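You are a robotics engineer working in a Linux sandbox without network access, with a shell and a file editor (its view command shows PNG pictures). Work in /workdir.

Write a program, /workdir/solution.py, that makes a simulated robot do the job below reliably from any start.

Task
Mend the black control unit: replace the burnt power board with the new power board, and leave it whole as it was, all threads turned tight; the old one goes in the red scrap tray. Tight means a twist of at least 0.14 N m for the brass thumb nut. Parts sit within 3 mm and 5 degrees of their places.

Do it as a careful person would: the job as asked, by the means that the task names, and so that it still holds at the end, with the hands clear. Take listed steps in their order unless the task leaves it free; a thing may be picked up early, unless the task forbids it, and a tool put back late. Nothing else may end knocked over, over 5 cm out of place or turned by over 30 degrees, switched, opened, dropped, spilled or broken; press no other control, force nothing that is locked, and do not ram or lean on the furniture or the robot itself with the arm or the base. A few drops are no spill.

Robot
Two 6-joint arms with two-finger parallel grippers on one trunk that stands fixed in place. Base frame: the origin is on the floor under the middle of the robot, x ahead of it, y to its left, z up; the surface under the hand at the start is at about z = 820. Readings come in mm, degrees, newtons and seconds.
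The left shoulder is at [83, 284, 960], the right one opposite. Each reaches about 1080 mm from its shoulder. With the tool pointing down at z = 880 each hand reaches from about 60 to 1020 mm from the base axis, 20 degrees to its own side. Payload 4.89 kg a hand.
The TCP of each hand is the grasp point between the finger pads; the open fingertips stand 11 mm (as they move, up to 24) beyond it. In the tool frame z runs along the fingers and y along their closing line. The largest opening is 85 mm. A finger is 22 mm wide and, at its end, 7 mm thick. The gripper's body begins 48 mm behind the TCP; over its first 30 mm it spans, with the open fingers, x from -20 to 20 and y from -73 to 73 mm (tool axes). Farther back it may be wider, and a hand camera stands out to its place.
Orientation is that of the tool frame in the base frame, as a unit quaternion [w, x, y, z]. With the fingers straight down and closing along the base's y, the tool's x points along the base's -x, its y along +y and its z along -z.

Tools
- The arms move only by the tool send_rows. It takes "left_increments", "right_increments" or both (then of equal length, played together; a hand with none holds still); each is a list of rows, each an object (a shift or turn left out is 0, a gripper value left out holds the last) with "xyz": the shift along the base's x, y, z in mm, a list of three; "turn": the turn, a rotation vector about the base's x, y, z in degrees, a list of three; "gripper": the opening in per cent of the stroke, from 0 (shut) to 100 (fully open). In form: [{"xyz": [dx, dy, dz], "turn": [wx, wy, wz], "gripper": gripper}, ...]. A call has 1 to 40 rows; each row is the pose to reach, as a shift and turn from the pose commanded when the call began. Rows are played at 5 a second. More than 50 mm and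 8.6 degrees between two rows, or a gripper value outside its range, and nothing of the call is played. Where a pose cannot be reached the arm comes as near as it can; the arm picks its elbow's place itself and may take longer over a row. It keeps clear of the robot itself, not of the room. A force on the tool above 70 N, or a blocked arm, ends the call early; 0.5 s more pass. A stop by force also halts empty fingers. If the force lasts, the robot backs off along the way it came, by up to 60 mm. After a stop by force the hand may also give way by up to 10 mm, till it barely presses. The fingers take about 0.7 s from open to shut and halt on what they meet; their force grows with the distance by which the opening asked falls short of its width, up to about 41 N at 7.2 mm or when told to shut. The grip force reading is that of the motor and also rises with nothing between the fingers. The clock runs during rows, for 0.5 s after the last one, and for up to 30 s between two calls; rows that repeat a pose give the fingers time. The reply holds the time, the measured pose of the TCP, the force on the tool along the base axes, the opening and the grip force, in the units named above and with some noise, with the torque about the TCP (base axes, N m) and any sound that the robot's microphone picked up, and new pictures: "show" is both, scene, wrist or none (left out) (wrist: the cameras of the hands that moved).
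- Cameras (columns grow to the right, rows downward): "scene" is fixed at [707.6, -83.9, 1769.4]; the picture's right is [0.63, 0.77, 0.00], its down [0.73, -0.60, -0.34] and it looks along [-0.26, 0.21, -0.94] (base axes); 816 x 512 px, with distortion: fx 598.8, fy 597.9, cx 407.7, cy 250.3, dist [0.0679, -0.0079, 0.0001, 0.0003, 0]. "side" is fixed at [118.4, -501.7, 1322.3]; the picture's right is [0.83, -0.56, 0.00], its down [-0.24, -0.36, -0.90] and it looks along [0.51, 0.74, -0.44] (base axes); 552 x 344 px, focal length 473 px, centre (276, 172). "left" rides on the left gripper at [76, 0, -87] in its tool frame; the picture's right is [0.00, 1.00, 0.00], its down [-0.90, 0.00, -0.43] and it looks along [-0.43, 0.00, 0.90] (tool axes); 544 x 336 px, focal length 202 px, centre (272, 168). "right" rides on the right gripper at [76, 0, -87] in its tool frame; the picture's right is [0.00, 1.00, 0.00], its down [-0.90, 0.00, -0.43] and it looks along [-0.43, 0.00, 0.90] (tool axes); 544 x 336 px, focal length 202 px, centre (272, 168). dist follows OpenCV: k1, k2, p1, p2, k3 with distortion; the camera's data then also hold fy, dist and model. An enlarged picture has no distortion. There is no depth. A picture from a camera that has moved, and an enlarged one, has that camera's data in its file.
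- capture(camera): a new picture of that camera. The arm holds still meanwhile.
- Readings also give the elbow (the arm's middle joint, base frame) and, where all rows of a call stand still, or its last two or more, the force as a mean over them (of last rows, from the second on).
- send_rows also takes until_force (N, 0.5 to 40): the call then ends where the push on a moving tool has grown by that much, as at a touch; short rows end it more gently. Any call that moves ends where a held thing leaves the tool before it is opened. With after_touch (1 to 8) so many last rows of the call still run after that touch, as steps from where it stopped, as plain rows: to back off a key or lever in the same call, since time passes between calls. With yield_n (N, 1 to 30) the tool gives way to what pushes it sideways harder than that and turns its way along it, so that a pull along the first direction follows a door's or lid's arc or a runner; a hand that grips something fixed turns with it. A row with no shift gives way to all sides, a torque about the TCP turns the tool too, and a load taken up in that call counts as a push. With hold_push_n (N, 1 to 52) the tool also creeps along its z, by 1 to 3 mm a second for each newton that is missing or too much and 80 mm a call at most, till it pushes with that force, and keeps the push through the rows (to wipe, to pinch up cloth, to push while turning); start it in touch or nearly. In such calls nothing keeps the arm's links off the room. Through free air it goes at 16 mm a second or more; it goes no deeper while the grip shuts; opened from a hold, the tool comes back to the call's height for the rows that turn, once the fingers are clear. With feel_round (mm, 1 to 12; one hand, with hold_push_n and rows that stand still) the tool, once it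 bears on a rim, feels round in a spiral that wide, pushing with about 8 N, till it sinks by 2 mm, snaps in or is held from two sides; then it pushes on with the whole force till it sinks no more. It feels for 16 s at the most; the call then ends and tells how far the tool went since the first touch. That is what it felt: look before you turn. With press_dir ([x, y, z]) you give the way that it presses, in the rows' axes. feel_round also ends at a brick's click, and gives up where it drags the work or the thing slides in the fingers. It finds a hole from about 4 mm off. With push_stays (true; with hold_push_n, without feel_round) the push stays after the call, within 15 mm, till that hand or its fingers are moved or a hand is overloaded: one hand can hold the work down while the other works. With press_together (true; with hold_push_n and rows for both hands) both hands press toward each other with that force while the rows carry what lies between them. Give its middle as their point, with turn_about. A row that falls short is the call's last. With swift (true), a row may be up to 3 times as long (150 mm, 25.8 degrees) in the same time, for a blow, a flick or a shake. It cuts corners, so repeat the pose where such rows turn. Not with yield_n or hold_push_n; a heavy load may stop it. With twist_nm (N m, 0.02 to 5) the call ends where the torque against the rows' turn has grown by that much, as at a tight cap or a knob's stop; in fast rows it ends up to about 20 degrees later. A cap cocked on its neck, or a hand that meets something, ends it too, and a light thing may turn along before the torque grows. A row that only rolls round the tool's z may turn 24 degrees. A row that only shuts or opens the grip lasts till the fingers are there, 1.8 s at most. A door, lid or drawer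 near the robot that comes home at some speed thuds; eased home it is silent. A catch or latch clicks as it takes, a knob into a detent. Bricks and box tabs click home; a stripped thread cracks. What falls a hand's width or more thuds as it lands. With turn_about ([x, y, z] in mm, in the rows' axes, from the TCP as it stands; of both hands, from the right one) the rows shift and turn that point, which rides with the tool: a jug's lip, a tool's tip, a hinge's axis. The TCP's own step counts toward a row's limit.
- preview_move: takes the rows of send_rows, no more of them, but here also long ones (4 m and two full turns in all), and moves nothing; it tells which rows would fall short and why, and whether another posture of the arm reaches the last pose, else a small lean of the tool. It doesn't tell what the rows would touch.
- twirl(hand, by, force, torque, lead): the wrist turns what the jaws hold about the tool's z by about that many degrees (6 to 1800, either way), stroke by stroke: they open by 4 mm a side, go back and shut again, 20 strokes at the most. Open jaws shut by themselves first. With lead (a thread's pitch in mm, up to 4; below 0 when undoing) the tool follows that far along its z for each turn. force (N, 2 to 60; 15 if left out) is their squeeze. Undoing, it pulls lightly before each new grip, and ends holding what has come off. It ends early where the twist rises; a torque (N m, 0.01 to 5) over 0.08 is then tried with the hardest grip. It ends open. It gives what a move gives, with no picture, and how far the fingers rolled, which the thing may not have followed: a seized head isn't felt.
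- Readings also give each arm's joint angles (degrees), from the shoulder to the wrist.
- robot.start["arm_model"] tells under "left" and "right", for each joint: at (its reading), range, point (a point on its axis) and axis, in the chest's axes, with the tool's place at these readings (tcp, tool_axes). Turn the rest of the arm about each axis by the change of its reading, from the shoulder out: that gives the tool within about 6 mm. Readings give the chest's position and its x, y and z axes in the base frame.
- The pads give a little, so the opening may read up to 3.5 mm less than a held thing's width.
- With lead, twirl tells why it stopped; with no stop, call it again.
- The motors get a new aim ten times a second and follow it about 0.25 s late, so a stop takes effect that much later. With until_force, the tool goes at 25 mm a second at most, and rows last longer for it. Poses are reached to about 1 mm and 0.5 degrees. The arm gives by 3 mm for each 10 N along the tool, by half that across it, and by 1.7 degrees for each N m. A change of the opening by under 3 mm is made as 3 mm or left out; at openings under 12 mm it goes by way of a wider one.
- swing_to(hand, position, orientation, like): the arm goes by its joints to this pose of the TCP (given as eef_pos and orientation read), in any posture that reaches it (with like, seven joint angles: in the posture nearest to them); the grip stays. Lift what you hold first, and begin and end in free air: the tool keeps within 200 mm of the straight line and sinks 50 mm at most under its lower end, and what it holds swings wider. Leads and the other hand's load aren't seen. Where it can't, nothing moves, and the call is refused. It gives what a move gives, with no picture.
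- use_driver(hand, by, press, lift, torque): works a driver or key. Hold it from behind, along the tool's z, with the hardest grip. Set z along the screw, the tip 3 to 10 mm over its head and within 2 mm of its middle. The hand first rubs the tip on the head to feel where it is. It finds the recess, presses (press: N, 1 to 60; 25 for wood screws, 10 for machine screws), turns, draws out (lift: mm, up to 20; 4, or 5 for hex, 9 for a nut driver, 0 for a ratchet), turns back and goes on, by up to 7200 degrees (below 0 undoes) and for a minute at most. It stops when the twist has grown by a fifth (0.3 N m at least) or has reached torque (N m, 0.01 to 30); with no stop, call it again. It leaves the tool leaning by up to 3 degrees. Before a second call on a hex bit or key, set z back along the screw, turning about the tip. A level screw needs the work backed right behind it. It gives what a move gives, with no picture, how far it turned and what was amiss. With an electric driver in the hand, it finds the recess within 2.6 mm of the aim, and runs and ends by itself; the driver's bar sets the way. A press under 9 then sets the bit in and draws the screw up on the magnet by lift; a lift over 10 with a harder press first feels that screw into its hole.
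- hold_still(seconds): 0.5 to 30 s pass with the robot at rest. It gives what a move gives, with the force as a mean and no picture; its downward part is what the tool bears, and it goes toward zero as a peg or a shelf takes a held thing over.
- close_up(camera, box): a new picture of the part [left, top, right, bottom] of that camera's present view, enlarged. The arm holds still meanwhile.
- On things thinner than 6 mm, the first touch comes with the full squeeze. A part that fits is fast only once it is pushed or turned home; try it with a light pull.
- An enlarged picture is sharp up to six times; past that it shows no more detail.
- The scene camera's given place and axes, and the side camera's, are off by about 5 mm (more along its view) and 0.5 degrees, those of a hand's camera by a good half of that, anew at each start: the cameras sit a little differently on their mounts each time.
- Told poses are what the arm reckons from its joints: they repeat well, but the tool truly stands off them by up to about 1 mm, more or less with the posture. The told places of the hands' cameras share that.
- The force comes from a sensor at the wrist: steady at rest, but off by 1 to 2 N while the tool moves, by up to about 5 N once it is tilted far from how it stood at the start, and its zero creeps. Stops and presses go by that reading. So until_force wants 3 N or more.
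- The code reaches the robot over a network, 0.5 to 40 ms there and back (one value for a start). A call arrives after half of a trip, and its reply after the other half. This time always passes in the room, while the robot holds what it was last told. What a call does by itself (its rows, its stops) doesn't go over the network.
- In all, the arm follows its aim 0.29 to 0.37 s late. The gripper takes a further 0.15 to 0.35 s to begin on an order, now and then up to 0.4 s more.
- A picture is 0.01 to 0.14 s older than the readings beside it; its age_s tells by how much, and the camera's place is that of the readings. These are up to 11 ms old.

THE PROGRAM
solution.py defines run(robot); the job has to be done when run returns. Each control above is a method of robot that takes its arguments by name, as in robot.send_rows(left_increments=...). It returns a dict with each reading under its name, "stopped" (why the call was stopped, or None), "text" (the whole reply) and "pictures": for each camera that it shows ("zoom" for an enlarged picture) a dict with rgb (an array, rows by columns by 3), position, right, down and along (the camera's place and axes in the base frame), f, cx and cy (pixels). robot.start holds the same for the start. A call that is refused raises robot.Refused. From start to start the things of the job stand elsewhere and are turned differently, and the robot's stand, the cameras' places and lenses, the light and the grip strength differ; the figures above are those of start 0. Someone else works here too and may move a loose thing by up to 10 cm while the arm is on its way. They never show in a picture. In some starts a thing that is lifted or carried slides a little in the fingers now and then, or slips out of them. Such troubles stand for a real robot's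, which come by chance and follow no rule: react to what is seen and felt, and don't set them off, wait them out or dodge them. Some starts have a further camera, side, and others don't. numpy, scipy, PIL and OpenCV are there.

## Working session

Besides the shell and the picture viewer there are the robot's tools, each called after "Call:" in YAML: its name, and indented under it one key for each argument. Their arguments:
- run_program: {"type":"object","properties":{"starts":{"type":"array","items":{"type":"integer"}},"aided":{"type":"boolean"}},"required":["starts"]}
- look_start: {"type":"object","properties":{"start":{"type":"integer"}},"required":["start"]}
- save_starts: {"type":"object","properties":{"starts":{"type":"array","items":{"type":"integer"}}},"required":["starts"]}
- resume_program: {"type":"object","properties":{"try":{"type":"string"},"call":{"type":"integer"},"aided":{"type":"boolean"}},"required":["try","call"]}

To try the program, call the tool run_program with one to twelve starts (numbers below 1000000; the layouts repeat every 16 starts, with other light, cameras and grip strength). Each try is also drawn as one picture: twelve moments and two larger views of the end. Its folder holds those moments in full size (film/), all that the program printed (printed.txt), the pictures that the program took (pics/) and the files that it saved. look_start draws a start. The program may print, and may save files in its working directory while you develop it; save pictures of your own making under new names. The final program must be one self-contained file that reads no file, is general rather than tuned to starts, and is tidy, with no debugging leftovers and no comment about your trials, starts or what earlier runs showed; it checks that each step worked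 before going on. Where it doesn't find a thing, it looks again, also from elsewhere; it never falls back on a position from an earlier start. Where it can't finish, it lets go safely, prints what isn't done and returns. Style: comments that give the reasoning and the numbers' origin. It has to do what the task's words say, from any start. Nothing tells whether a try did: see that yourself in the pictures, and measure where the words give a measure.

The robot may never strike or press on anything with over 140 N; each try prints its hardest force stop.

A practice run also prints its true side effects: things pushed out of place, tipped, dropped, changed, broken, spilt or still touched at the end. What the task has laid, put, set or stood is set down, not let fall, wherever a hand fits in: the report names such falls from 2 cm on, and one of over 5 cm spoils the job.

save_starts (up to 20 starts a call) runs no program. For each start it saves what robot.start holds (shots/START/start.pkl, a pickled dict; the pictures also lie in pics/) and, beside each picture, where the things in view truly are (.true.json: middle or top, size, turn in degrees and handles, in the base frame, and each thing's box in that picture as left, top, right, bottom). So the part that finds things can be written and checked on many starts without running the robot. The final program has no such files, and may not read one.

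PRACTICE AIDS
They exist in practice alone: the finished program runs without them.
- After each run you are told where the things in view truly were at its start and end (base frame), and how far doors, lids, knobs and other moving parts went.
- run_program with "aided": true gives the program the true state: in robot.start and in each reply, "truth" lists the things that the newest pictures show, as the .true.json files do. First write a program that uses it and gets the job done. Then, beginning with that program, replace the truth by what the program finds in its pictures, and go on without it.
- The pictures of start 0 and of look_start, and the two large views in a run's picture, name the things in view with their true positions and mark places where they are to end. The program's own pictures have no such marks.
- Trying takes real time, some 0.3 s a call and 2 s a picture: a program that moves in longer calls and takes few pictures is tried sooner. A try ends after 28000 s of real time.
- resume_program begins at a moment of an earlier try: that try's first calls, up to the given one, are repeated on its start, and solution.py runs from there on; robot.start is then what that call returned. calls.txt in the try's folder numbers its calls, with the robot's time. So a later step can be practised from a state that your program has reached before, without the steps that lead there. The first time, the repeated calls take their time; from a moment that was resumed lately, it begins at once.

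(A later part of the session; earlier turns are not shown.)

```bash
cd /workdir; cat dev/src/62_fallen.py
```

```text
# ----------------------------------------------------------------------------
# Putting right what has fallen.
# ----------------------------------------------------------------------------

TABLE_TOP = slab((2000, 2000), 0, TABLE, 'table')
UPRIGHT, UPSIDE_DOWN = np.eye(4), pose(turn=(180, 0, 0))
FARTHEST_LEAN = 60.5            # of a hand; beyond it, the palm comes down on the table
BACK = pose((0, 0, -26))        # this far back along the fingers, they are clear of the part
FAINTEST = 150                  # half the score of a board that stands on its edge in the case
OPEN_FINGERS = [slab((14, 16), -50, 12, 'metal', (0, y)) for y in (-58, 58)]


def steadied(shape, T):
    """A measured pose, made level if its slant is within the fit's error of 1.2 mm."""
    if tilt_of(T) * shape.half[0] > np.degrees(1.2):
        return T
    return flat(*T[:2, 3], TABLE if T[2, 3] < TABLE + 3 else T[2, 3], yaw_of(T))


def lies_flat(T):
    return T[2, 3] < TABLE + 1 and tilt_of(T) < 0.5


def any_grips(shape):
    """Grips on a board or the lid, each with its width: from the top, on an edge, and from side to side."""
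    (x, y), middle = shape.half, shape.face / 2
    grips = [(lifted(grip_pose(shape, turn, lean), higher + fingertip(width) - FINGERTIP), width)
             for turn, width in ((0, shape.grip_width), (90, shape.grip_length))
             for lean in range(-40, 41, 20) for higher in (0, 4)]
    # The fingers' ends reach 12 mm over an edge, and 10 mm past the sides.
    for (side, half), shift, lean in itertools.product(
            ((0, x), (90, y), (180, x), (270, y)), (0, -14, 14), (0, -30, 30)):
        end = flat(0, 0, middle, side) @ flat(half - 12, shift, 0, lean)
        grips.append((end @ pose(turn=(0, -90, 0)) @ flat(0, 0, -FINGERTIP, 90), shape.face))
    if 2 * y + PLAY < OPEN:
        grips += [(pose((shift, 0, middle), (0, lean, 0)) @ pose((0, 0, 10 - fingertip(2 * y))), 2 * y)
                  for shift in (0, 12 - x, x - 12) for lean in range(0, 360, 5)]
    return [(grip @ flat(0, 0, 0, roll), width) for grip, width in grips for roll in (0, 180)]


def leaving(shape, grip, opening, rest):
    """The pose over the level z = 0 nearest to rest at which the hand can let go of a part, or None.

    The part is tipped about its lowest edge. From up to 70 degrees it falls onto its
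    underside; upside down, it is so narrow at its foot that it has to be let go level.
    """
    corners, axis = outline(shape.body), np.cross((rest @ grip)[:3, 2], -UP)
    for tilt in range(0, 71 if rest is UPRIGHT else 1, 5):
        T = pose(turn=tilt * axis / (norm(axis) + 1e-9)) @ rest
        foot = corners[apply(T, corners)[:, 2].argmin()]
        T = pose(apply(rest, foot) * (1, 1, 0) - apply(T, foot)) @ T
        balls = hand_balls(T @ grip, opening, fine=True)
        if lean_of(T @ grip) < FARTHEST_LEAN and np.all(balls[:, 2] - balls[:, 3] > 2.5):
            return T
    return None


@dataclass
class Rescue:
    """A way to take a fallen board or lid."""
    arm: Arm
    at: np.ndarray          # the tool's pose as the fingers shut
    grip: np.ndarray
    width: float
    lie: np.ndarray         # how it is then left, against lying flat
    cost: float


class Recovery(Handling):

    def locate_nut(self, nut):
        """Find a nut that has fallen. Its height follows from lines of sight from several sides."""
        self.find(nut)
        across, ends, views = [], [], []
        for camera in self.circle(nut.at[:, 3], (0, 120, -120, -60, 60, 165), 150):
            if self.confirm(camera, nut):
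                views.append(self.view(camera, NUT, nut.at))
                top = apply(nut.at, UP * NUT.face)
                way = top - views[-1].told[:3, 3]
                across.append(np.eye(3) - np.outer(way, way) / (way @ way))
                ends.append(across[-1] @ top)
                self.bare |= bare_table(self.view(camera), self.grid) & ~self.specks
            if len(views) == 3:
                break
        T = None
        if len(views) > 1:
            T = fit_outline(views, pose(np.linalg.solve(sum(across), sum(ends)) - top) @ nut.at)
        if T is None:
            raise Setback(f'it is not clear how the {nut.name} lies')
        if tilt_of(T) < TUMBLED and T[2, 3] < TABLE - 2:
            T = flat(*T[:2, 3], TABLE) @ tipped(180)    # on its head, its body is 4 mm lower than upright
        self.note(nut, steadied(NUT, T))

    def righting(self, nut):
        """A plan that tips a tumbled nut toward upright, or else takes it to where that can be done.

        Taken across its body, 4 mm from the fingers' end, it can be tipped by 65 degrees: from
        a lean of 25 with the camera low to one of 40 the other way. It rocks on to its next rest.
        """
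        angle = support(nut.at)[1]
        tip = min(angle, 65)
        grip = (pose((0, 0, NUT_MIDDLE), (0, 25 / 65 * tip - angle, 0))
                @ flat(0, 0, FINGERTIP - 4, 180) @ DOWN)
        unit = placed([slab((78, 45), 0, UNIT.height, 'dark')], self.case.at)   # with fins and connectors

        def clear(arm, T):
            return arm.reaches(T, hover(T)) and leeway(arm.balls(T, 32), unit) > 0

        T = nut.at @ grip
        arms = [arm for arm in self.arms.values() if clear(arm, T) and self.nut_room(nut, [T])[0] > 3.5]
        for spot in itertools.islice(self.spots(nut, [self.hand]), 150):
            for arm in arms:
                goals = [goal @ tipped(angle - tip) for goal in spot]
                plan = self.route(arm, nut.at, [grip], [goal for goal in goals if clear(arm, goal @ grip)])
                if plan:
                    return plan
            if not arms:
                goals = [goal @ tipped(angle) for goal in spot]
                plan = self.plan(nut, nut.at, [goal for goal in goals if clear(self.hand, goal @ grip)])
                if plan:
                    return plan
        raise Setback(f'there is no place where the {nut.name} can be stood up')

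    def stand_up(self, nut):
        """Leave a fallen nut upright on its stud or on the table."""
        self.locate_nut(nut)
        for _ in range(5):
            if tilt_of(nut.at) > TUMBLED:
                self.set_down(self.fetch(nut, lambda: self.righting(nut)))
                self.locate_nut(nut)
        nut.mounted = self.sits(nut)
        if not (nut.mounted or lies_flat(nut.at)):
            self.fetch(nut, lambda: self.parking(nut))
            self.park()

    def look_round(self, thing, place):
        """What a hand's camera sees of a fallen part from three sides of a place."""
        evidence = []
        for camera in self.circle(place, (0, 120, -120), 150):
            view = self.view(camera, box=(92, 0, 452, 222))     # ahead of the hand's own body
            self.bare |= bare_table(view, self.grid) & ~self.specks
            surely_bare = binary_erosion(self.bare, iterations=4)
            known = self.surroundings(thing) + placed(OPEN_FINGERS, self.arms[camera].tool)
            evidence.append(Evidence(view, known, lambda points: self.at_points(surely_bare, points)))
        return evidence

    def sharpened(self, thing, T, views):
        """A better pose than colours give: from a part's edges if its face shows, else from its support."""
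        if tilt_of(T) < 60:
            turns = [UPRIGHT] if thing.shape in (LID, LOGIC) else [UPRIGHT, HALF_TURN]
            better, score = max((fit(views, thing.shape, T @ turn, FREE_SLACK, 4) for turn in turns),
                                key=lambda found: found[1])
            if score > 0.5:
                return steadied(thing.shape, better)
        room = clearance(apply(T, outline(thing.shape.body)), [TABLE_TOP, *self.surroundings(thing)])
        return lifted(T, -np.clip(room.min(), 0, 6))

    def locate(self, thing):
        """Find how a board or the lid lies: where it fell, in the case, where it may bounce, or anywhere."""
        fell, body, others = thing.at[:3, 3], thing.shape.body, self.surroundings(thing)
        for place in (fell, self.case.at[:3, 3], *(fell + 140 * heading(a) for a in range(0, 360, 90)), None):
            if place is None:
                self.search(thing)
                place = thing.at[:3, 3]
            evidence = self.look_round(thing, place)
            T, score = fit_body(evidence, body, place, others)
            if score > FAINTEST / 2 and norm(T[:2, 3] - place[:2]) > 35:    # some pictures may have cut it off
                evidence += self.look_round(thing, T[:3, 3])
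                T, score = fit_body(evidence, body, T[:3, 3], others)
            if score > FAINTEST:
                return self.note(thing, self.sharpened(thing, T, [one.view for one in evidence[-3:]]))
        raise Setback(f'it is not clear how the {thing.name} lies')

    def rescues(self, thing, start, rest):
        """The ways to take a part that lies at start and to leave it at rest, best first.

        The fingers may shut on a narrow grip 15 degrees askew; the part then turns into them.
        """
        own, others = placed(thing.shape.body, start), [TABLE_TOP, *self.surroundings(thing)]
        ways, sweeps = [], []
        for grip, width in any_grips(thing.shape):
            lie = leaving(thing.shape, grip, width + PLAY, rest) if lean_of(start @ grip) < 80 else None
            for skew, arm in itertools.product((0, -15, 15) if width < 30 else [0], self.arms.values()):
                T = start @ grip @ pose((0, 0, 17), (skew, 0, 0)) @ pose((0, 0, -17))
                way_in = [T, T @ pose((0, 0, -7)), T @ pose((0, 0, -14)), T @ BACK, hover(T @ BACK)]
                if lie is None or lean_of(T) > FARTHEST_LEAN or not self.passes(arm, way_in):
                    continue
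                balls = [arm.balls(P, width + PLAY, fine=True) for P in way_in]
                room = np.minimum([leeway(some, others) for some in balls], 5)
                # The hand is taken to be a little larger than it is, so a tight place is worth a try.
                if room[2:].min() > 0 and leeway(np.concatenate(balls), own) > 0:
                    misses = sum(np.all(np.less(apart(T, P), (12, 25))) for P in self.missed)
                    cost = (lean_of(T) / 20 + tilt_of(inv(rest) @ lie) / 10 + abs(skew) / 4 - room.min()
                            + 6 * np.sum(room < 0.5) + 2 * (not arm.calibrated) + 8 * misses)
                    ways.append(Rescue(arm, T, grip, width, lie, cost))
                    sweeps.append(balls[0])
        for way, dips in zip(ways, self.dips(np.array(sweeps), self.case.at) if ways else []):
            way.cost += dips.sum() / 10
        return sorted(ways, key=lambda way: way.cost)

    def passes(self, arm, poses):
        """Whether an arm reaches the poses clear of the other one at its home."""
        other = self.idle(arm).balls(self.idle(arm).home, OPEN)
        return all(arm.reaches(T) and gap(arm.balls(T, OPEN), other) > ELBOW_ROOM for T in poses)

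    def aloft(self, thing, way, end):
        """Poses over both ends of a carry between which the part clears the unit as in any other."""
        corners = apply(inv(way.grip), outline(thing.shape.body))
        hang = max(-(corners @ T[2, :3]).min() for T in [way.at, *way.arm.path(way.at, end)])
        return [hover(lifted(T, TABLE + UNIT.height + 15 + hang - T[2, 3])) for T in (way.at, end)]

    def landings(self, thing, way):
        """The poses on bare table at which a part that is taken that way can be left."""
        arm, others = way.arm, self.surroundings(thing)
        for spot in itertools.islice(self.spots(thing, [self.hand, arm]), 40):
            ends = sorted((goal @ way.lie @ way.grip for goal in spot),
                          key=lambda T: abs(arm.split(T)[5] - arm.split(way.at)[5]))
            for T in ends:
                if not arm.reaches(T, T @ BACK, hover(T @ BACK)):
                    continue
                balls = arm.balls(T, way.width + PLAY, fine=True)
                if (leeway(balls, others) > 10 and leeway(balls, [TABLE_TOP]) > 2
                        and self.dips(balls, self.case.at).max() < 25
                        and self.passes(arm, [T, *arm.path(*self.aloft(thing, way, T))])):
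                    yield T @ inv(way.grip)

    def way_out(self, thing):
        """How to take a part and where to leave it: face up, or else where it can be turned over.

        That costs 10 at the most where nothing is in the way.
        """
        direct = self.rescues(thing, thing.at, UPRIGHT)[:30]
        for way in [way for way in direct if way.cost < 10] + self.rescues(thing, thing.at, UPSIDE_DOWN)[:3] + direct:
            for goal in itertools.islice(self.landings(thing, way), 0, 90, 3):
                if tilt_of(goal) < 90 or any(then.cost < 10 for then in self.rescues(thing, goal, UPRIGHT)):
                    return way, goal
        raise Setback(f'the fingers cannot get at the {thing.name}')

    def drop_off(self):
        """Lower the held part straight down, and let go of it wherever it first touches."""
        arm, thing, grip = self.load.arm, self.load.thing, self.load.grip
        height = apply(arm.aim @ inv(grip), outline(thing.shape.body))[:, 2].min() - TABLE
        arm.feel(lifted(arm.aim, -height - 6), 20)
        self.note(thing, arm.tool @ inv(grip))
        self.load = None

    def shift(self, thing, way, goal):
        """Take a fallen part and leave it at goal."""
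        arm, opening = way.arm, way.width + PLAY
        self.travel(arm, way.at @ BACK, opening)
        self.missed.append(way.at)
        try:
            arm.zero = arm.read('force')[2]
            if arm.feel(way.at @ BACK, 0) or arm.feel(way.at, 12) and apart(arm.tool, way.at)[0] > 4:
                raise Setback(f'something was in the way of the fingers at the {thing.name}')
            arm.set_fingers(0)
            arm.emptied, self.load = None, Load(arm, thing, way.grip, way.width)
            self.check_hold()
            self.lift()
            for T in self.aloft(thing, way, goal @ way.grip):
                arm.move(T, step=30)
                self.check_hold()
        finally:
            if self.load:
                self.drop_off()
            if is_low(arm):
                arm.set_fingers(opening)
                arm.play([(T, None) for T in arm.path(arm.aim, arm.aim @ BACK, 6)], until_force=8)
                self.rise(arm)

    def handy(self, thing):
        """Whether a part lies flat on the table, with room for its usual grip."""
        plan = lies_flat(thing.at) and self.plan(thing, thing.at, [thing.at])
        return plan and leeway(hand_balls(thing.at @ plan.grip, thing.shape.grip_width + PLAY, fine=True),
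                               self.surroundings(thing)) > 5

    def lay_flat(self, thing):
        """Leave a fallen board or lid in its seat, or flat on the table where a hand can take it."""
        for _ in range(6):
            self.locate(thing)
            thing.mounted = self.sits(thing)
            if thing.mounted or self.handy(thing):
                return
            way, goal = self.way_out(thing)
            self.shift(thing, way, goal)
            if tilt_of(goal) < 1:
                self.note(thing, goal)
                return self.find(thing)
        raise Setback(f'the {thing.name} cannot be laid flat')

    def recover(self):
        """After a setback, bring every part to rest either in its seat or flat on the table."""
        self.let_go(*self.arms.values())
        if self.load:
            self.park()
        elif self.stray is self.case:
            self.find(self.case)
        elif self.stray:
            self.stray.mounted = False
            (self.stand_up if self.stray.shape is NUT else self.lay_flat)(self.stray)
        self.stray = None

    def persist(self, step, *arguments):
        """Do a step, and do it again from a tidy bench if it does not work."""
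        for attempt in range(ATTEMPTS):
            try:
                if attempt:
                    self.recover()
                return step(*arguments)
            except (Setback, self.robot.Refused) as setback:
                if attempt == ATTEMPTS - 1:
                    raise
                print(f'Trying again: {setback}.')
```

```bash
cd /workdir; cat dev/src/00_head.py dev/src/10_geometry.py dev/src/20_parts.py dev/src/40_arm.py
```

```text
"""Replace the burnt power board of the black control unit.

The unit is a stack on two threaded studs: power board, logic board, lid and two brass
thumb nuts. The right hand takes it apart, laying each part on bare table, puts the burnt
board in the red tray, and builds it up again on the new board. The left hand holds the
light case down while the nuts are turned and the logic board is drawn.

A part is looked at from close by before it is taken and after it is put down, every move
into contact ends by touch, and a step that has not worked is tried again after whatever
fell has been found and laid flat.
"""

import itertools
from contextlib import contextmanager, suppress
from dataclasses import dataclass

import cv2
import numpy as np
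from numpy.linalg import inv, norm
from scipy.ndimage import (binary_closing, binary_dilation, binary_erosion, distance_transform_edt,
                           gaussian_filter, gaussian_filter1d, label)
from scipy.optimize import least_squares
from scipy.spatial.transform import Rotation


# ----------------------------------------------------------------------------
# Poses: 4 x 4 matrices in the base frame, in mm and degrees.
# ----------------------------------------------------------------------------

UP = np.array([0.0, 0.0, 1.0])


def pose(xyz=(0, 0, 0), turn=(0, 0, 0)):
    """The pose with this shift and this rotation vector."""
    T = np.eye(4)
    T[:3, :3] = Rotation.from_rotvec(turn, degrees=True).as_matrix()
    T[:3, 3] = xyz
    return T


def flat(x, y, z, yaw=0.0):
    """The pose of a thing that lies level."""
    return pose((x, y, z), (0, 0, yaw))


HALF_TURN = flat(0, 0, 0, 180)


def lifted(T, height):
    return pose((0, 0, height)) @ T


def apply(T, points):
    return np.asarray(points, float) @ T[:3, :3].T + T[:3, 3]


def turn_of(T):
    return Rotation.from_matrix(T[:3, :3]).as_rotvec(degrees=True)


def yaw_of(T):
    return np.degrees(np.arctan2(T[1, 0], T[0, 0]))


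def tilt_of(T):
    return np.degrees(np.arccos(np.clip(T[2, 2], -1, 1)))


def levelled(T):
    return flat(*T[:3, 3], yaw_of(T))


def slid(start, T):
    """The pose nearest to T that a thing reaches from start by sliding on its support."""
    change = inv(start) @ T
    return start @ flat(*change[:2, 3], 0, yaw_of(change))


def apart(A, B):
    """Distance and angle between two poses."""
    return norm(A[:3, 3] - B[:3, 3]), norm(turn_of(inv(A) @ B))


def wrap(angle):
    return (angle + 180) % 360 - 180


def heading(angle):
    return np.array([np.cos(np.radians(angle)), np.sin(np.radians(angle)), 0.0])


# ----------------------------------------------------------------------------
# The parts. All sizes are those of the parts themselves, as measured. A part's
# frame lies in the middle of its underside, with x along its length and z up.
# ----------------------------------------------------------------------------

# Weights on log R, G, B that make a face stand out from what surrounds it.
# Steps in these logs do not change with exposure or colour cast.
CUES = {
    'white': (0.33, 0.33, 0.33), 'dark': (-0.8, -0.2, 0.0),
    'green': (-1.0, 1.3, -0.3), 'blue': (-1.0, 0.0, 1.0),
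    'red': (1.0, -1.0, 0.0), 'brass': (0.5, 1.0, -0.5),
}


def box_edge(half, z, cue, at=(0, 0), foot=None, flare=0.0, corner=2.0, step=3.5):
    """Points round a rectangle, a row each: place, foot, outward normal, cue.

    The foot is the edge below it, which forms the outline when seen from that side.
    On the long sides it stands out by flare.
    """
    rows = []
    for axis, side in itertools.product((0, 1), (-1, 1)):
        run = half[1 - axis] - corner
        for s in np.linspace(-run, run, int(2 * run / step) + 2):
            p, n = np.array([*at, z], float), np.zeros(3)
            p[axis] += side * half[axis]
            p[1 - axis] += s
            n[axis] = side
            rows.append([*p, *(p + axis * flare * n)[:2], z if foot is None else foot,
                         *n, *CUES[cue]])
    return np.array(rows)


def round_edge(radius, z, cue, places=((0, 0),), foot=None, count=12):
    """The same for discs or, with a negative radius, holes."""
    rows = []
    for at, angle in itertools.product(places, np.arange(count) * 360 / count):
        n = heading(angle)
        p = np.array([*at, z]) + radius * n
        rows.append([*p, *p[:2], z if foot is None else foot, *n, *CUES[cue]])
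    return np.array(rows)


@dataclass
class Block:
    """A solid box of one colour."""
    at: np.ndarray
    half: np.ndarray
    colour: str


def slab(half, bottom, top, colour, at=(0, 0)):
    return Block(pose((*at, (bottom + top) / 2)), np.r_[half, (top - bottom) / 2], colour)


def placed(body, T):
    return [Block(T @ block.at, block.half, block.colour) for block in body]


def outline(body):
    """The corners of a body's blocks, and the middles of their long edges and faces."""
    signs = list(itertools.product((-1, 0, 1), (-1, 0, 1), (-1, 1)))
    return np.concatenate([apply(block.at, block.half * signs) for block in body])


def clearance(points, blocks):
    """How far each point stays from the nearest of the blocks; below 0 inside one."""
    room = np.full(points.shape[:-1], np.inf)
    for block in blocks:
        beyond = abs(apply(inv(block.at), points)) - block.half
        room = np.minimum(room, norm(np.maximum(beyond, 0), axis=-1) + np.minimum(beyond.max(axis=-1), 0))
    return room


@dataclass(eq=False)
class Shape:
    half: tuple             # half its length and width
    height: float
    face: float             # height of the face that paint describes
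    paint: list             # for the search: colour, weight, half size, middle; later ones cover
    edges: np.ndarray       # for the fit
    body: list              # its blocks
    tall: bool = False      # its side walls may hide its outline
    grip_z: float = 0.0     # TCP height at which the fingertips end 3 mm over the face beside the grip
    grip_width: float = 0.0     # of what it is taken by: fins, heat sink or can
    grip_length: float = 0.0
    margin: tuple = (0, 0)  # room on the table that it needs beyond its half length and width
    pull: float = 3.5       # N; if lifting it takes more, it is caught or the case hangs on it


STUDS = ((52, 0), (-52, 0))         # the threaded studs, which also guide logic board and lid
PINS = ((34, -21), (-34, -21))      # the power board's locating pins
STUD_TIP, PIN_TIP, RIM, LID_TOP = 60.0, 13.0, 44.0, 47.0

LABEL = box_edge((35.2, 11.1), 6.6, 'white', at=(0, -27), step=2.5)
LID_PAINT = [('table', 0.25, (80, 57), (0, 0)), ('dark', 0.0, (69, 47), (0, 0)),
             ('dark', 0.25, (63, 40), (0, 0)), ('dark', 0.25, (63, 11), (0, -27)),
             ('dark', 0.0, (39, 14), (0, -27)), ('white', 0.3, (34, 10), (0, -27))]
LID = Shape((65, 42), 19, 6, LID_PAINT, np.r_[LABEL, box_edge((65, 42), 6, 'dark', foot=3)],
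            [slab((65, 42), 3, 6, 'dark'), slab((61, 38), 0, 3, 'dark'), slab((24, 10), 6, 19, 'dark'),
             slab((35, 11), 6, 6.6, 'white', (0, -27))], grip_z=33, grip_width=20.5, grip_length=48)
# The case's cooling fins stand out by 3 mm just under the rim, its connectors by 13 mm at one
# end; the rest of its margin is for the knuckles of a hand that works beside it.
CASE_BODY = [slab((65, 42), 0, 4, 'dark'), slab((6.5, 30), 8, 22, 'white', (71.5, 0)),
             *(slab((65, 3), 0, RIM, 'dark', (0, y)) for y in (-42, 42)),
             *(slab((1.5, 42), 0, RIM, 'dark', (x, 0)) for x in (-63.5, 63.5)),
             *(slab((4.5, 4.5), 4, 27.6, 'metal', stud) for stud in STUDS),
             *(slab((2, 2), 4, STUD_TIP, 'metal', stud) for stud in STUDS)]
UNIT = Shape((65, 42), 64, 47, LID_PAINT + [('brass', 0.2, (13, 13), stud) for stud in STUDS],
             np.r_[LABEL + np.r_[0, 0, 41, 0, 0, 41, np.zeros(6)],
                   box_edge((65, 42), 47, 'dark', foot=37.7, flare=3, corner=11)],
             CASE_BODY, tall=True, grip_z=74, grip_width=20.5, margin=(16, 10), pull=9)
# The open case's outline is told by being bluer than the table, for by darkness alone
# the inner edge of its rim would pass for the outer one.
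CASE = Shape((65, 42), 60, 43,
             [('table', 0.4, (80, 60), (0, 0)), ('dark', 0.0, (69, 48), (0, 0)),
              ('dark', 0.7, (64, 41), (0, 0)), ('table', -1.0, (52, 26), (0, 0))],
             np.r_[box_edge((65, 42), 42.6, 'blue', foot=37.7, flare=3, corner=11),
                   round_edge(1.6, STUD_TIP + 0.2, 'white', STUDS)],
             CASE_BODY, tall=True, margin=(16, 10))
LOGIC = Shape((59, 30), 15, 1.7,
              [('blue', -0.6, (68, 39), (0, 0)), ('blue', 1.1, (58, 29), (0, 0)),
               ('blue', -0.3, (12, 8), (0, 0))],
              np.r_[box_edge((59, 30), 1.7, 'blue', foot=0.5),
                    round_edge(-3.2, 1.7, 'blue', STUDS, foot=0.5),
                    box_edge((12.85, 8.85), 13.8, 'brass', foot=1.7)],
              [slab((59, 30), 0, 1.7, 'blue'), slab((12.85, 8.85), 1.7, 13.8, 'brass')],
              grip_z=28.7, grip_width=18, grip_length=26)
# Holes on one side and capacitors on the other tell which way round a power board lies.
CAPACITORS = ((33.2, 16.1), (-33.2, 16.1))
POWER_MARKS = np.r_[round_edge(-2.7, 4, 'green', PINS), round_edge(4.9, 20.3, 'white', CAPACITORS)]
POWER_EDGES = np.r_[box_edge((42, 29), 4, 'green', foot=2.5, step=3), POWER_MARKS,
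                    box_edge((21, 4.85), 20.6, 'white', corner=1)]
POWER_PAINT = [('green', -0.6, (51, 38), (0, 0)), ('green', 1.1, (41, 28), (0, 0)),
               ('green', 0.0, (22, 11), (0, 0))]
POWER_BODY = [slab((42, 29), 0, 2.5, 'metal'), slab((42, 29), 2.5, 4, 'green'),
              slab((21, 9.5), 4, 20.6, 'metal'), *(slab((4.5, 4.5), 4, 20.3, 'mixed', at) for at in CAPACITORS)]
POWER = Shape((42, 29), 22, 4, POWER_PAINT, POWER_EDGES, POWER_BODY, grip_z=31.5, grip_width=19, grip_length=42)
BURNT = Shape((42, 29), 22, 4, POWER_PAINT + [('green', -0.4, (19, 20), (7, 0))], POWER_EDGES, POWER_BODY,
              grip_z=31.5, grip_width=19, grip_length=42)
NUT = Shape((10, 10), 17, 15, [('brass', -0.6, (19, 19), (0, 0)), ('brass', 0.0, (13, 13), (0, 0)),
                               ('brass', 1.0, (8, 8), (0, 0))],
            np.r_[round_edge(10.05, 17, 'brass', count=32), round_edge(-3.1, 17, 'brass', count=16)],
            [slab((10, 10), 0, 17, 'brass')],
            grip_z=31, grip_width=20.4, margin=(14, 14), pull=2.2)      # the margin is for the fingers
# The ends of the nut's collar and of its fluted body, which make its outline however it lies.
NUT_RIMS = np.array([radius * heading(angle) + (0, 0, z) for angle in range(0, 360, 12)
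                     for radius, z in ((6.2, 0), (9.9, 4.8), (9.9, 16.3))])
NUT_MIDDLE = 10.0
TUMBLED = 25.0      # tilted by less, a nut rocks back onto its collar
TRAY_FLOOR = 4.0
TRAY = Shape((67.5, 50), 22, 21, [('red', -0.6, (78, 60), (0, 0)), ('red', 1.0, (66, 49), (0, 0))],
             box_edge((67.5, 50), 21, 'red', corner=12),
             [slab((62, 45), 0, TRAY_FLOOR, 'red'),
              *(slab((67.5, 2.5), 0, 22, 'red', (0, y)) for y in (-47.5, 47.5)),
              *(slab((2.5, 50), 0, 22, 'red', (x, 0)) for x in (-65, 65))], tall=True)

# Where the parts sit in the case.
POWER_SEAT, LOGIC_SEAT, LID_SEAT = pose((0, 0, 4)), pose((0, 0, 27.6)), pose((0, 0, 41))
NUT_SEATS = [pose((*stud, 47)) for stud in STUDS]
NUT_REST = 4.7      # how high over its seat a loose nut rests on the start of the thread


def tipped(angle):
    """The pose of a nut that touches the level z = 0 with its middle over the origin, tipped toward x."""
    T = pose(turn=(0, angle, 0)) @ pose((0, 0, -NUT_MIDDLE))
    return lifted(T, -apply(T, NUT_RIMS)[:, 2].min())


def support(T):
    """The level frame in which a nut at T is so tipped, and the angle."""
    angle = np.degrees(np.arctan2(-T[2, 0], T[2, 2]))
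    return T @ inv(tipped(angle)), angle


# ----------------------------------------------------------------------------
# Moving.
# ----------------------------------------------------------------------------

TABLE = 820.0                       # the stated height of the table
TRANSIT = 112.0                     # TCP over it at which a held part clears the unit's nuts by 15 mm
DOWN = pose(turn=(0, 180, 0))       # fingers straight down, the camera toward -x
OPEN = 85.0                         # largest opening
FINGERTIP = 24.0                    # how far nearly shut fingers reach beyond the TCP
REACH = 885.0                       # of an upright hand from its arm's base, by the links below
WRIST_TURN = 166.0                  # the wrist's last joint ends at 175 degrees either way
ELBOW_ROOM = 8.0                    # least gap between the two arms' balls


class Setback(Exception):
    """A step has not worked; the message says why."""


def fingertip(opening):
    """How far the fingers reach beyond the TCP; they swing back on an arc, to 11 mm when open."""
    return FINGERTIP - 13 * ((opening - 12) / (OPEN - 12)) ** 2


def pads(opening):
    """Points on both faces of the fingers, which are 22 mm wide and thicken from 7 mm to 31 at the joint."""
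    return [(x, side * (opening / 2 + thick), fingertip(opening) - back)
            for x, side, back in itertools.product((-11, -5, 0, 5, 11), (-1, 1), range(0, 49, 6))
            for thick in (0, 7 + back / 2)]


def hand_balls(T, opening, fine=False):
    """Camera, the box behind the hand and the fingers as balls; with fine, the pads are points.

    Even when the fingers are shut, their knuckles stand out by over 60 mm.
    """
    finger = [(4 + opening / 2, 8, 12), (10 + opening / 2, -15, 15), (12 + opening / 2, -45, 21),
              (34 + opening / 4, -45, 12), (50 + opening / 12, -68, 12)]
    balls = [(0, side * y, z, radius) for y, z, radius in finger for side in (-1, 1)]
    if fine:
        balls[:4] = [(*point, 0) for point in pads(opening)]
    balls = np.array(balls + [(76, 0, -97, 32), (-35, 0, -115, 30)])
    return np.c_[apply(T, balls[:, :3]), balls[:, 3]]


def lean_of(T):
    """By how much the tool points away from straight down."""
    return 180 - tilt_of(T)


class Arm:
    """One arm with its hand and camera. Poses are those of the tool."""

    def __init__(self, robot, name, readings):
        self.robot, self.name, self.readings = robot, name, readings
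        self.side = 1 if name == 'right' else -1
        self.base = np.add(robot.start['chest position'], robot.start['arm_model'][name]['point'][0])
        # High in front of its own shoulder, an arm is out of the other's way and of the cameras'.
        self.home = self.upright(self.base + (340, 0, 210))
        self.aim = self.tool        # the commanded pose, from which rows count
        self.lens = inv(self.tool) @ View(robot.start['pictures'][name]).told
        self.mount = np.eye(4)
        self.calibrated = False
        self.zero = 0.0             # the upward force that the open hand read last
        self.emptied = None         # where the fingers were when something last left them

    def read(self, key):
        return np.array(self.readings[f'{self.name}_{key}'], float)

    @property
    def tool(self):
        w, x, y, z = self.read('orientation')
        return pose(self.read('eef_pos'), Rotation.from_quat([x, y, z, w]).as_rotvec(degrees=True))

    def bearing(self, point):
        """Direction of the plane that the arm bends in, which passes 134 mm outside its wrist."""
        x, y = point[:2] - self.base[:2]
        return np.degrees(np.arctan2(y, x) - self.side * np.arcsin(134 / max(np.hypot(x, y), 135)))

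    def split(self, T):
        """A pose as x, y, z, lean about x and y, and the wrist's turn from its middle."""
        axis = np.cross(-UP, T[:3, 2])
        lean = axis / (norm(axis) + 1e-12) * lean_of(T)
        yaw = yaw_of(pose(turn=-lean) @ T @ DOWN)
        return np.r_[T[:3, 3], lean[:2], wrap(yaw - self.bearing(T[:3, 3]))]

    def join(self, values):
        point, lean, turn = values[:3], values[3:5], values[5]
        return pose(point, (*lean, 0)) @ flat(0, 0, 0, turn + self.bearing(point)) @ DOWN

    def upright(self, point, turn=0.0):
        return self.join(np.r_[point, 0, 0, turn])

    def links(self, T):
        """The ends of the links from the upper arm's middle to the palm, or None if T is out of reach.

        The lengths are those of arm_model; 8 mm of the full stretch are kept in hand. The upper
        arm runs 138 mm inside the forearm; each wrist joint's housing stands out behind it.
        """
        along = T[:3, 2]
        third = T[:3, 3] - 242 * along
        inward = heading(self.bearing(third) + 90 * self.side)
        link = self.side * np.cross(along, inward)
        link /= norm(link)
        second = third - 100 * link
        first = second - 134 * inward
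        line = first - self.base
        length = norm(line)
        # When the hand leans, the last joint differs from the turn that split tells by up to 60 degrees.
        turn = self.split(T)[5]
        joint = turn + wrap(np.degrees(np.arctan2(-link @ T[:3, 1], -link @ T[:3, 0])) - turn)
        if not 200 < length < 425 + 392 - 8 or abs(turn) > WRIST_TURN + 2 or abs(joint) > 173:
            return None
        part = (length ** 2 + 425 ** 2 - 392 ** 2) / (2 * length)
        over = self.side * np.cross(line, inward) * np.sqrt(425 ** 2 - part ** 2)
        elbow = self.base + (line * part + over) / length
        return np.array([((self.base + elbow) / 2 + 138 * inward, elbow + 138 * inward), (elbow, first),
                         (first - 20 * inward, second), (second - 20 * link, third),
                         (third - 20 * along, T[:3, 3] - 90 * along)])

    def reaches(self, *poses):
        return all(self.links(T) is not None for T in poses)

    def balls(self, T, opening, fine=False):
        """Links and hand as balls: x, y, z, radius.

        The links' radii take in the distance at which the robot stops one arm short of the other.
        Nothing stops them short of the room, so with fine they are taken far wider at the wrist.
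        """
        radii = (97, 85, 70, 60, 43) if fine else (97, 45, 45, 45, 43)
        links = np.c_[self.links(T), np.tile(radii, (2, 1)).T[..., None]]
        return np.r_[np.linspace(links[:, 0], links[:, 1], 12).reshape(-1, 4), hand_balls(T, opening, fine)]

    def path(self, start, end, step=45.0, roll=22.0):
        """Poses on the straight way to end that keep the wrist within its range."""
        a, b = self.split(start), self.split(end)
        spin = b[5] + self.bearing(b[:3]) - a[5] - self.bearing(a[:3])
        count = max(1, norm(b[:3] - a[:3]) / step, abs(spin) / roll + norm(b[3:5] - a[3:5]) / 8)
        return [self.join(values) for values in np.linspace(a, b, int(np.ceil(count)) + 1)[1:]]

    def play(self, steps, **options):
        """Send poses, each with an opening in mm or None, as one call; returns its reply.

        Only a call with options may end early without that being a setback.
        """
        rows = []
        for T, opening in steps:
            rows.append({'xyz': (T - self.aim)[:3, 3].tolist(),
                         'turn': turn_of(T @ inv(self.aim)).tolist()})
            if opening is not None:
                rows[-1]['gripper'] = 100 * opening / OPEN
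        reply = self.robot.send_rows(**{f'{self.name}_increments': rows}, **options)
        self.readings.update(reply)
        self.aim = self.tool if reply['stopped'] or 'hold_push_n' in options else steps[-1][0]
        if 'held thing' in (reply['stopped'] or ''):
            self.emptied = self.tool
        elif reply['stopped'] and not options:
            raise Setback(f'the {self.name} arm was stopped ({reply["stopped"]})')
        return reply

    def move(self, T, opening=None, step=45.0):
        """A move through free air; the last pose is repeated so that the arm has come to rest."""
        for _ in range(3):
            # swift only lets the wrist roll at its usual speed while the hand travels.
            steps = [(P, opening) for P in self.path(self.aim, T, step) + [T]]
            reply = self.play(steps[:40], swift=True)
            distance, angle = apart(self.tool, T)
            if reply['stopped'] and 'held thing' not in reply['stopped']:
                break
            if distance < 2.5 and angle < 1.5:
                return
            self.aim = self.tool
        raise Setback(f'the {self.name} arm did not get where it was sent ({reply["stopped"]})')

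    def settle(self, T):
        """Aim anew until the tool stands within 0.4 mm and degrees of the upright line through T.

        About half of a miss is lasting; the rest comes by chance with each move.
        """
        for _ in range(6):
            if norm((self.tool - T)[:2, 3]) < 0.4 and apart(self.tool, T)[1] < 0.4:
                break
            self.aim = self.join((self.split(self.aim) + self.split(self.tool)) / 2)
            self.move(T)

    def feel(self, T, gently, force=4.0):
        """Move to T until something is touched, the last gently mm at 10 mm/s; tells if so.

        A stop takes a third of a second, in which the push grows by 3 N for each mm.
        """
        share = min(1.0, gently / (apart(self.aim, T)[0] + 1e-9))
        near = self.join(share * self.split(self.aim) + (1 - share) * self.split(T))
        poses = self.path(self.aim, near, 5, 8) + self.path(near, T, 2, 8)
        return bool(self.play([(P, None) for P in poses + [T]], until_force=force)['stopped'])

    def set_fingers(self, opening):
        self.play([(self.aim, opening), (self.aim, None)])


def hover(T):
    """The pose over T at which a hand may travel; past a lean of 50 degrees its camera hangs lowest."""
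    return lifted(T, max(0.0, TABLE + TRANSIT + 2.5 * max(0, lean_of(T) - 50) - T[2, 3]))


def is_low(arm):
    return (hover(arm.aim) - arm.aim)[2, 3] > 3


def gap(a, b):
    """The free space between two sets of balls."""
    return np.min(norm(a[:, None, :3] - b[:, :3], axis=-1) - a[:, None, 3] - b[:, 3])


def leeway(balls, blocks):
    """The free space between balls and blocks."""
    return np.min(clearance(balls[:, :3], blocks) - balls[:, 3])
```

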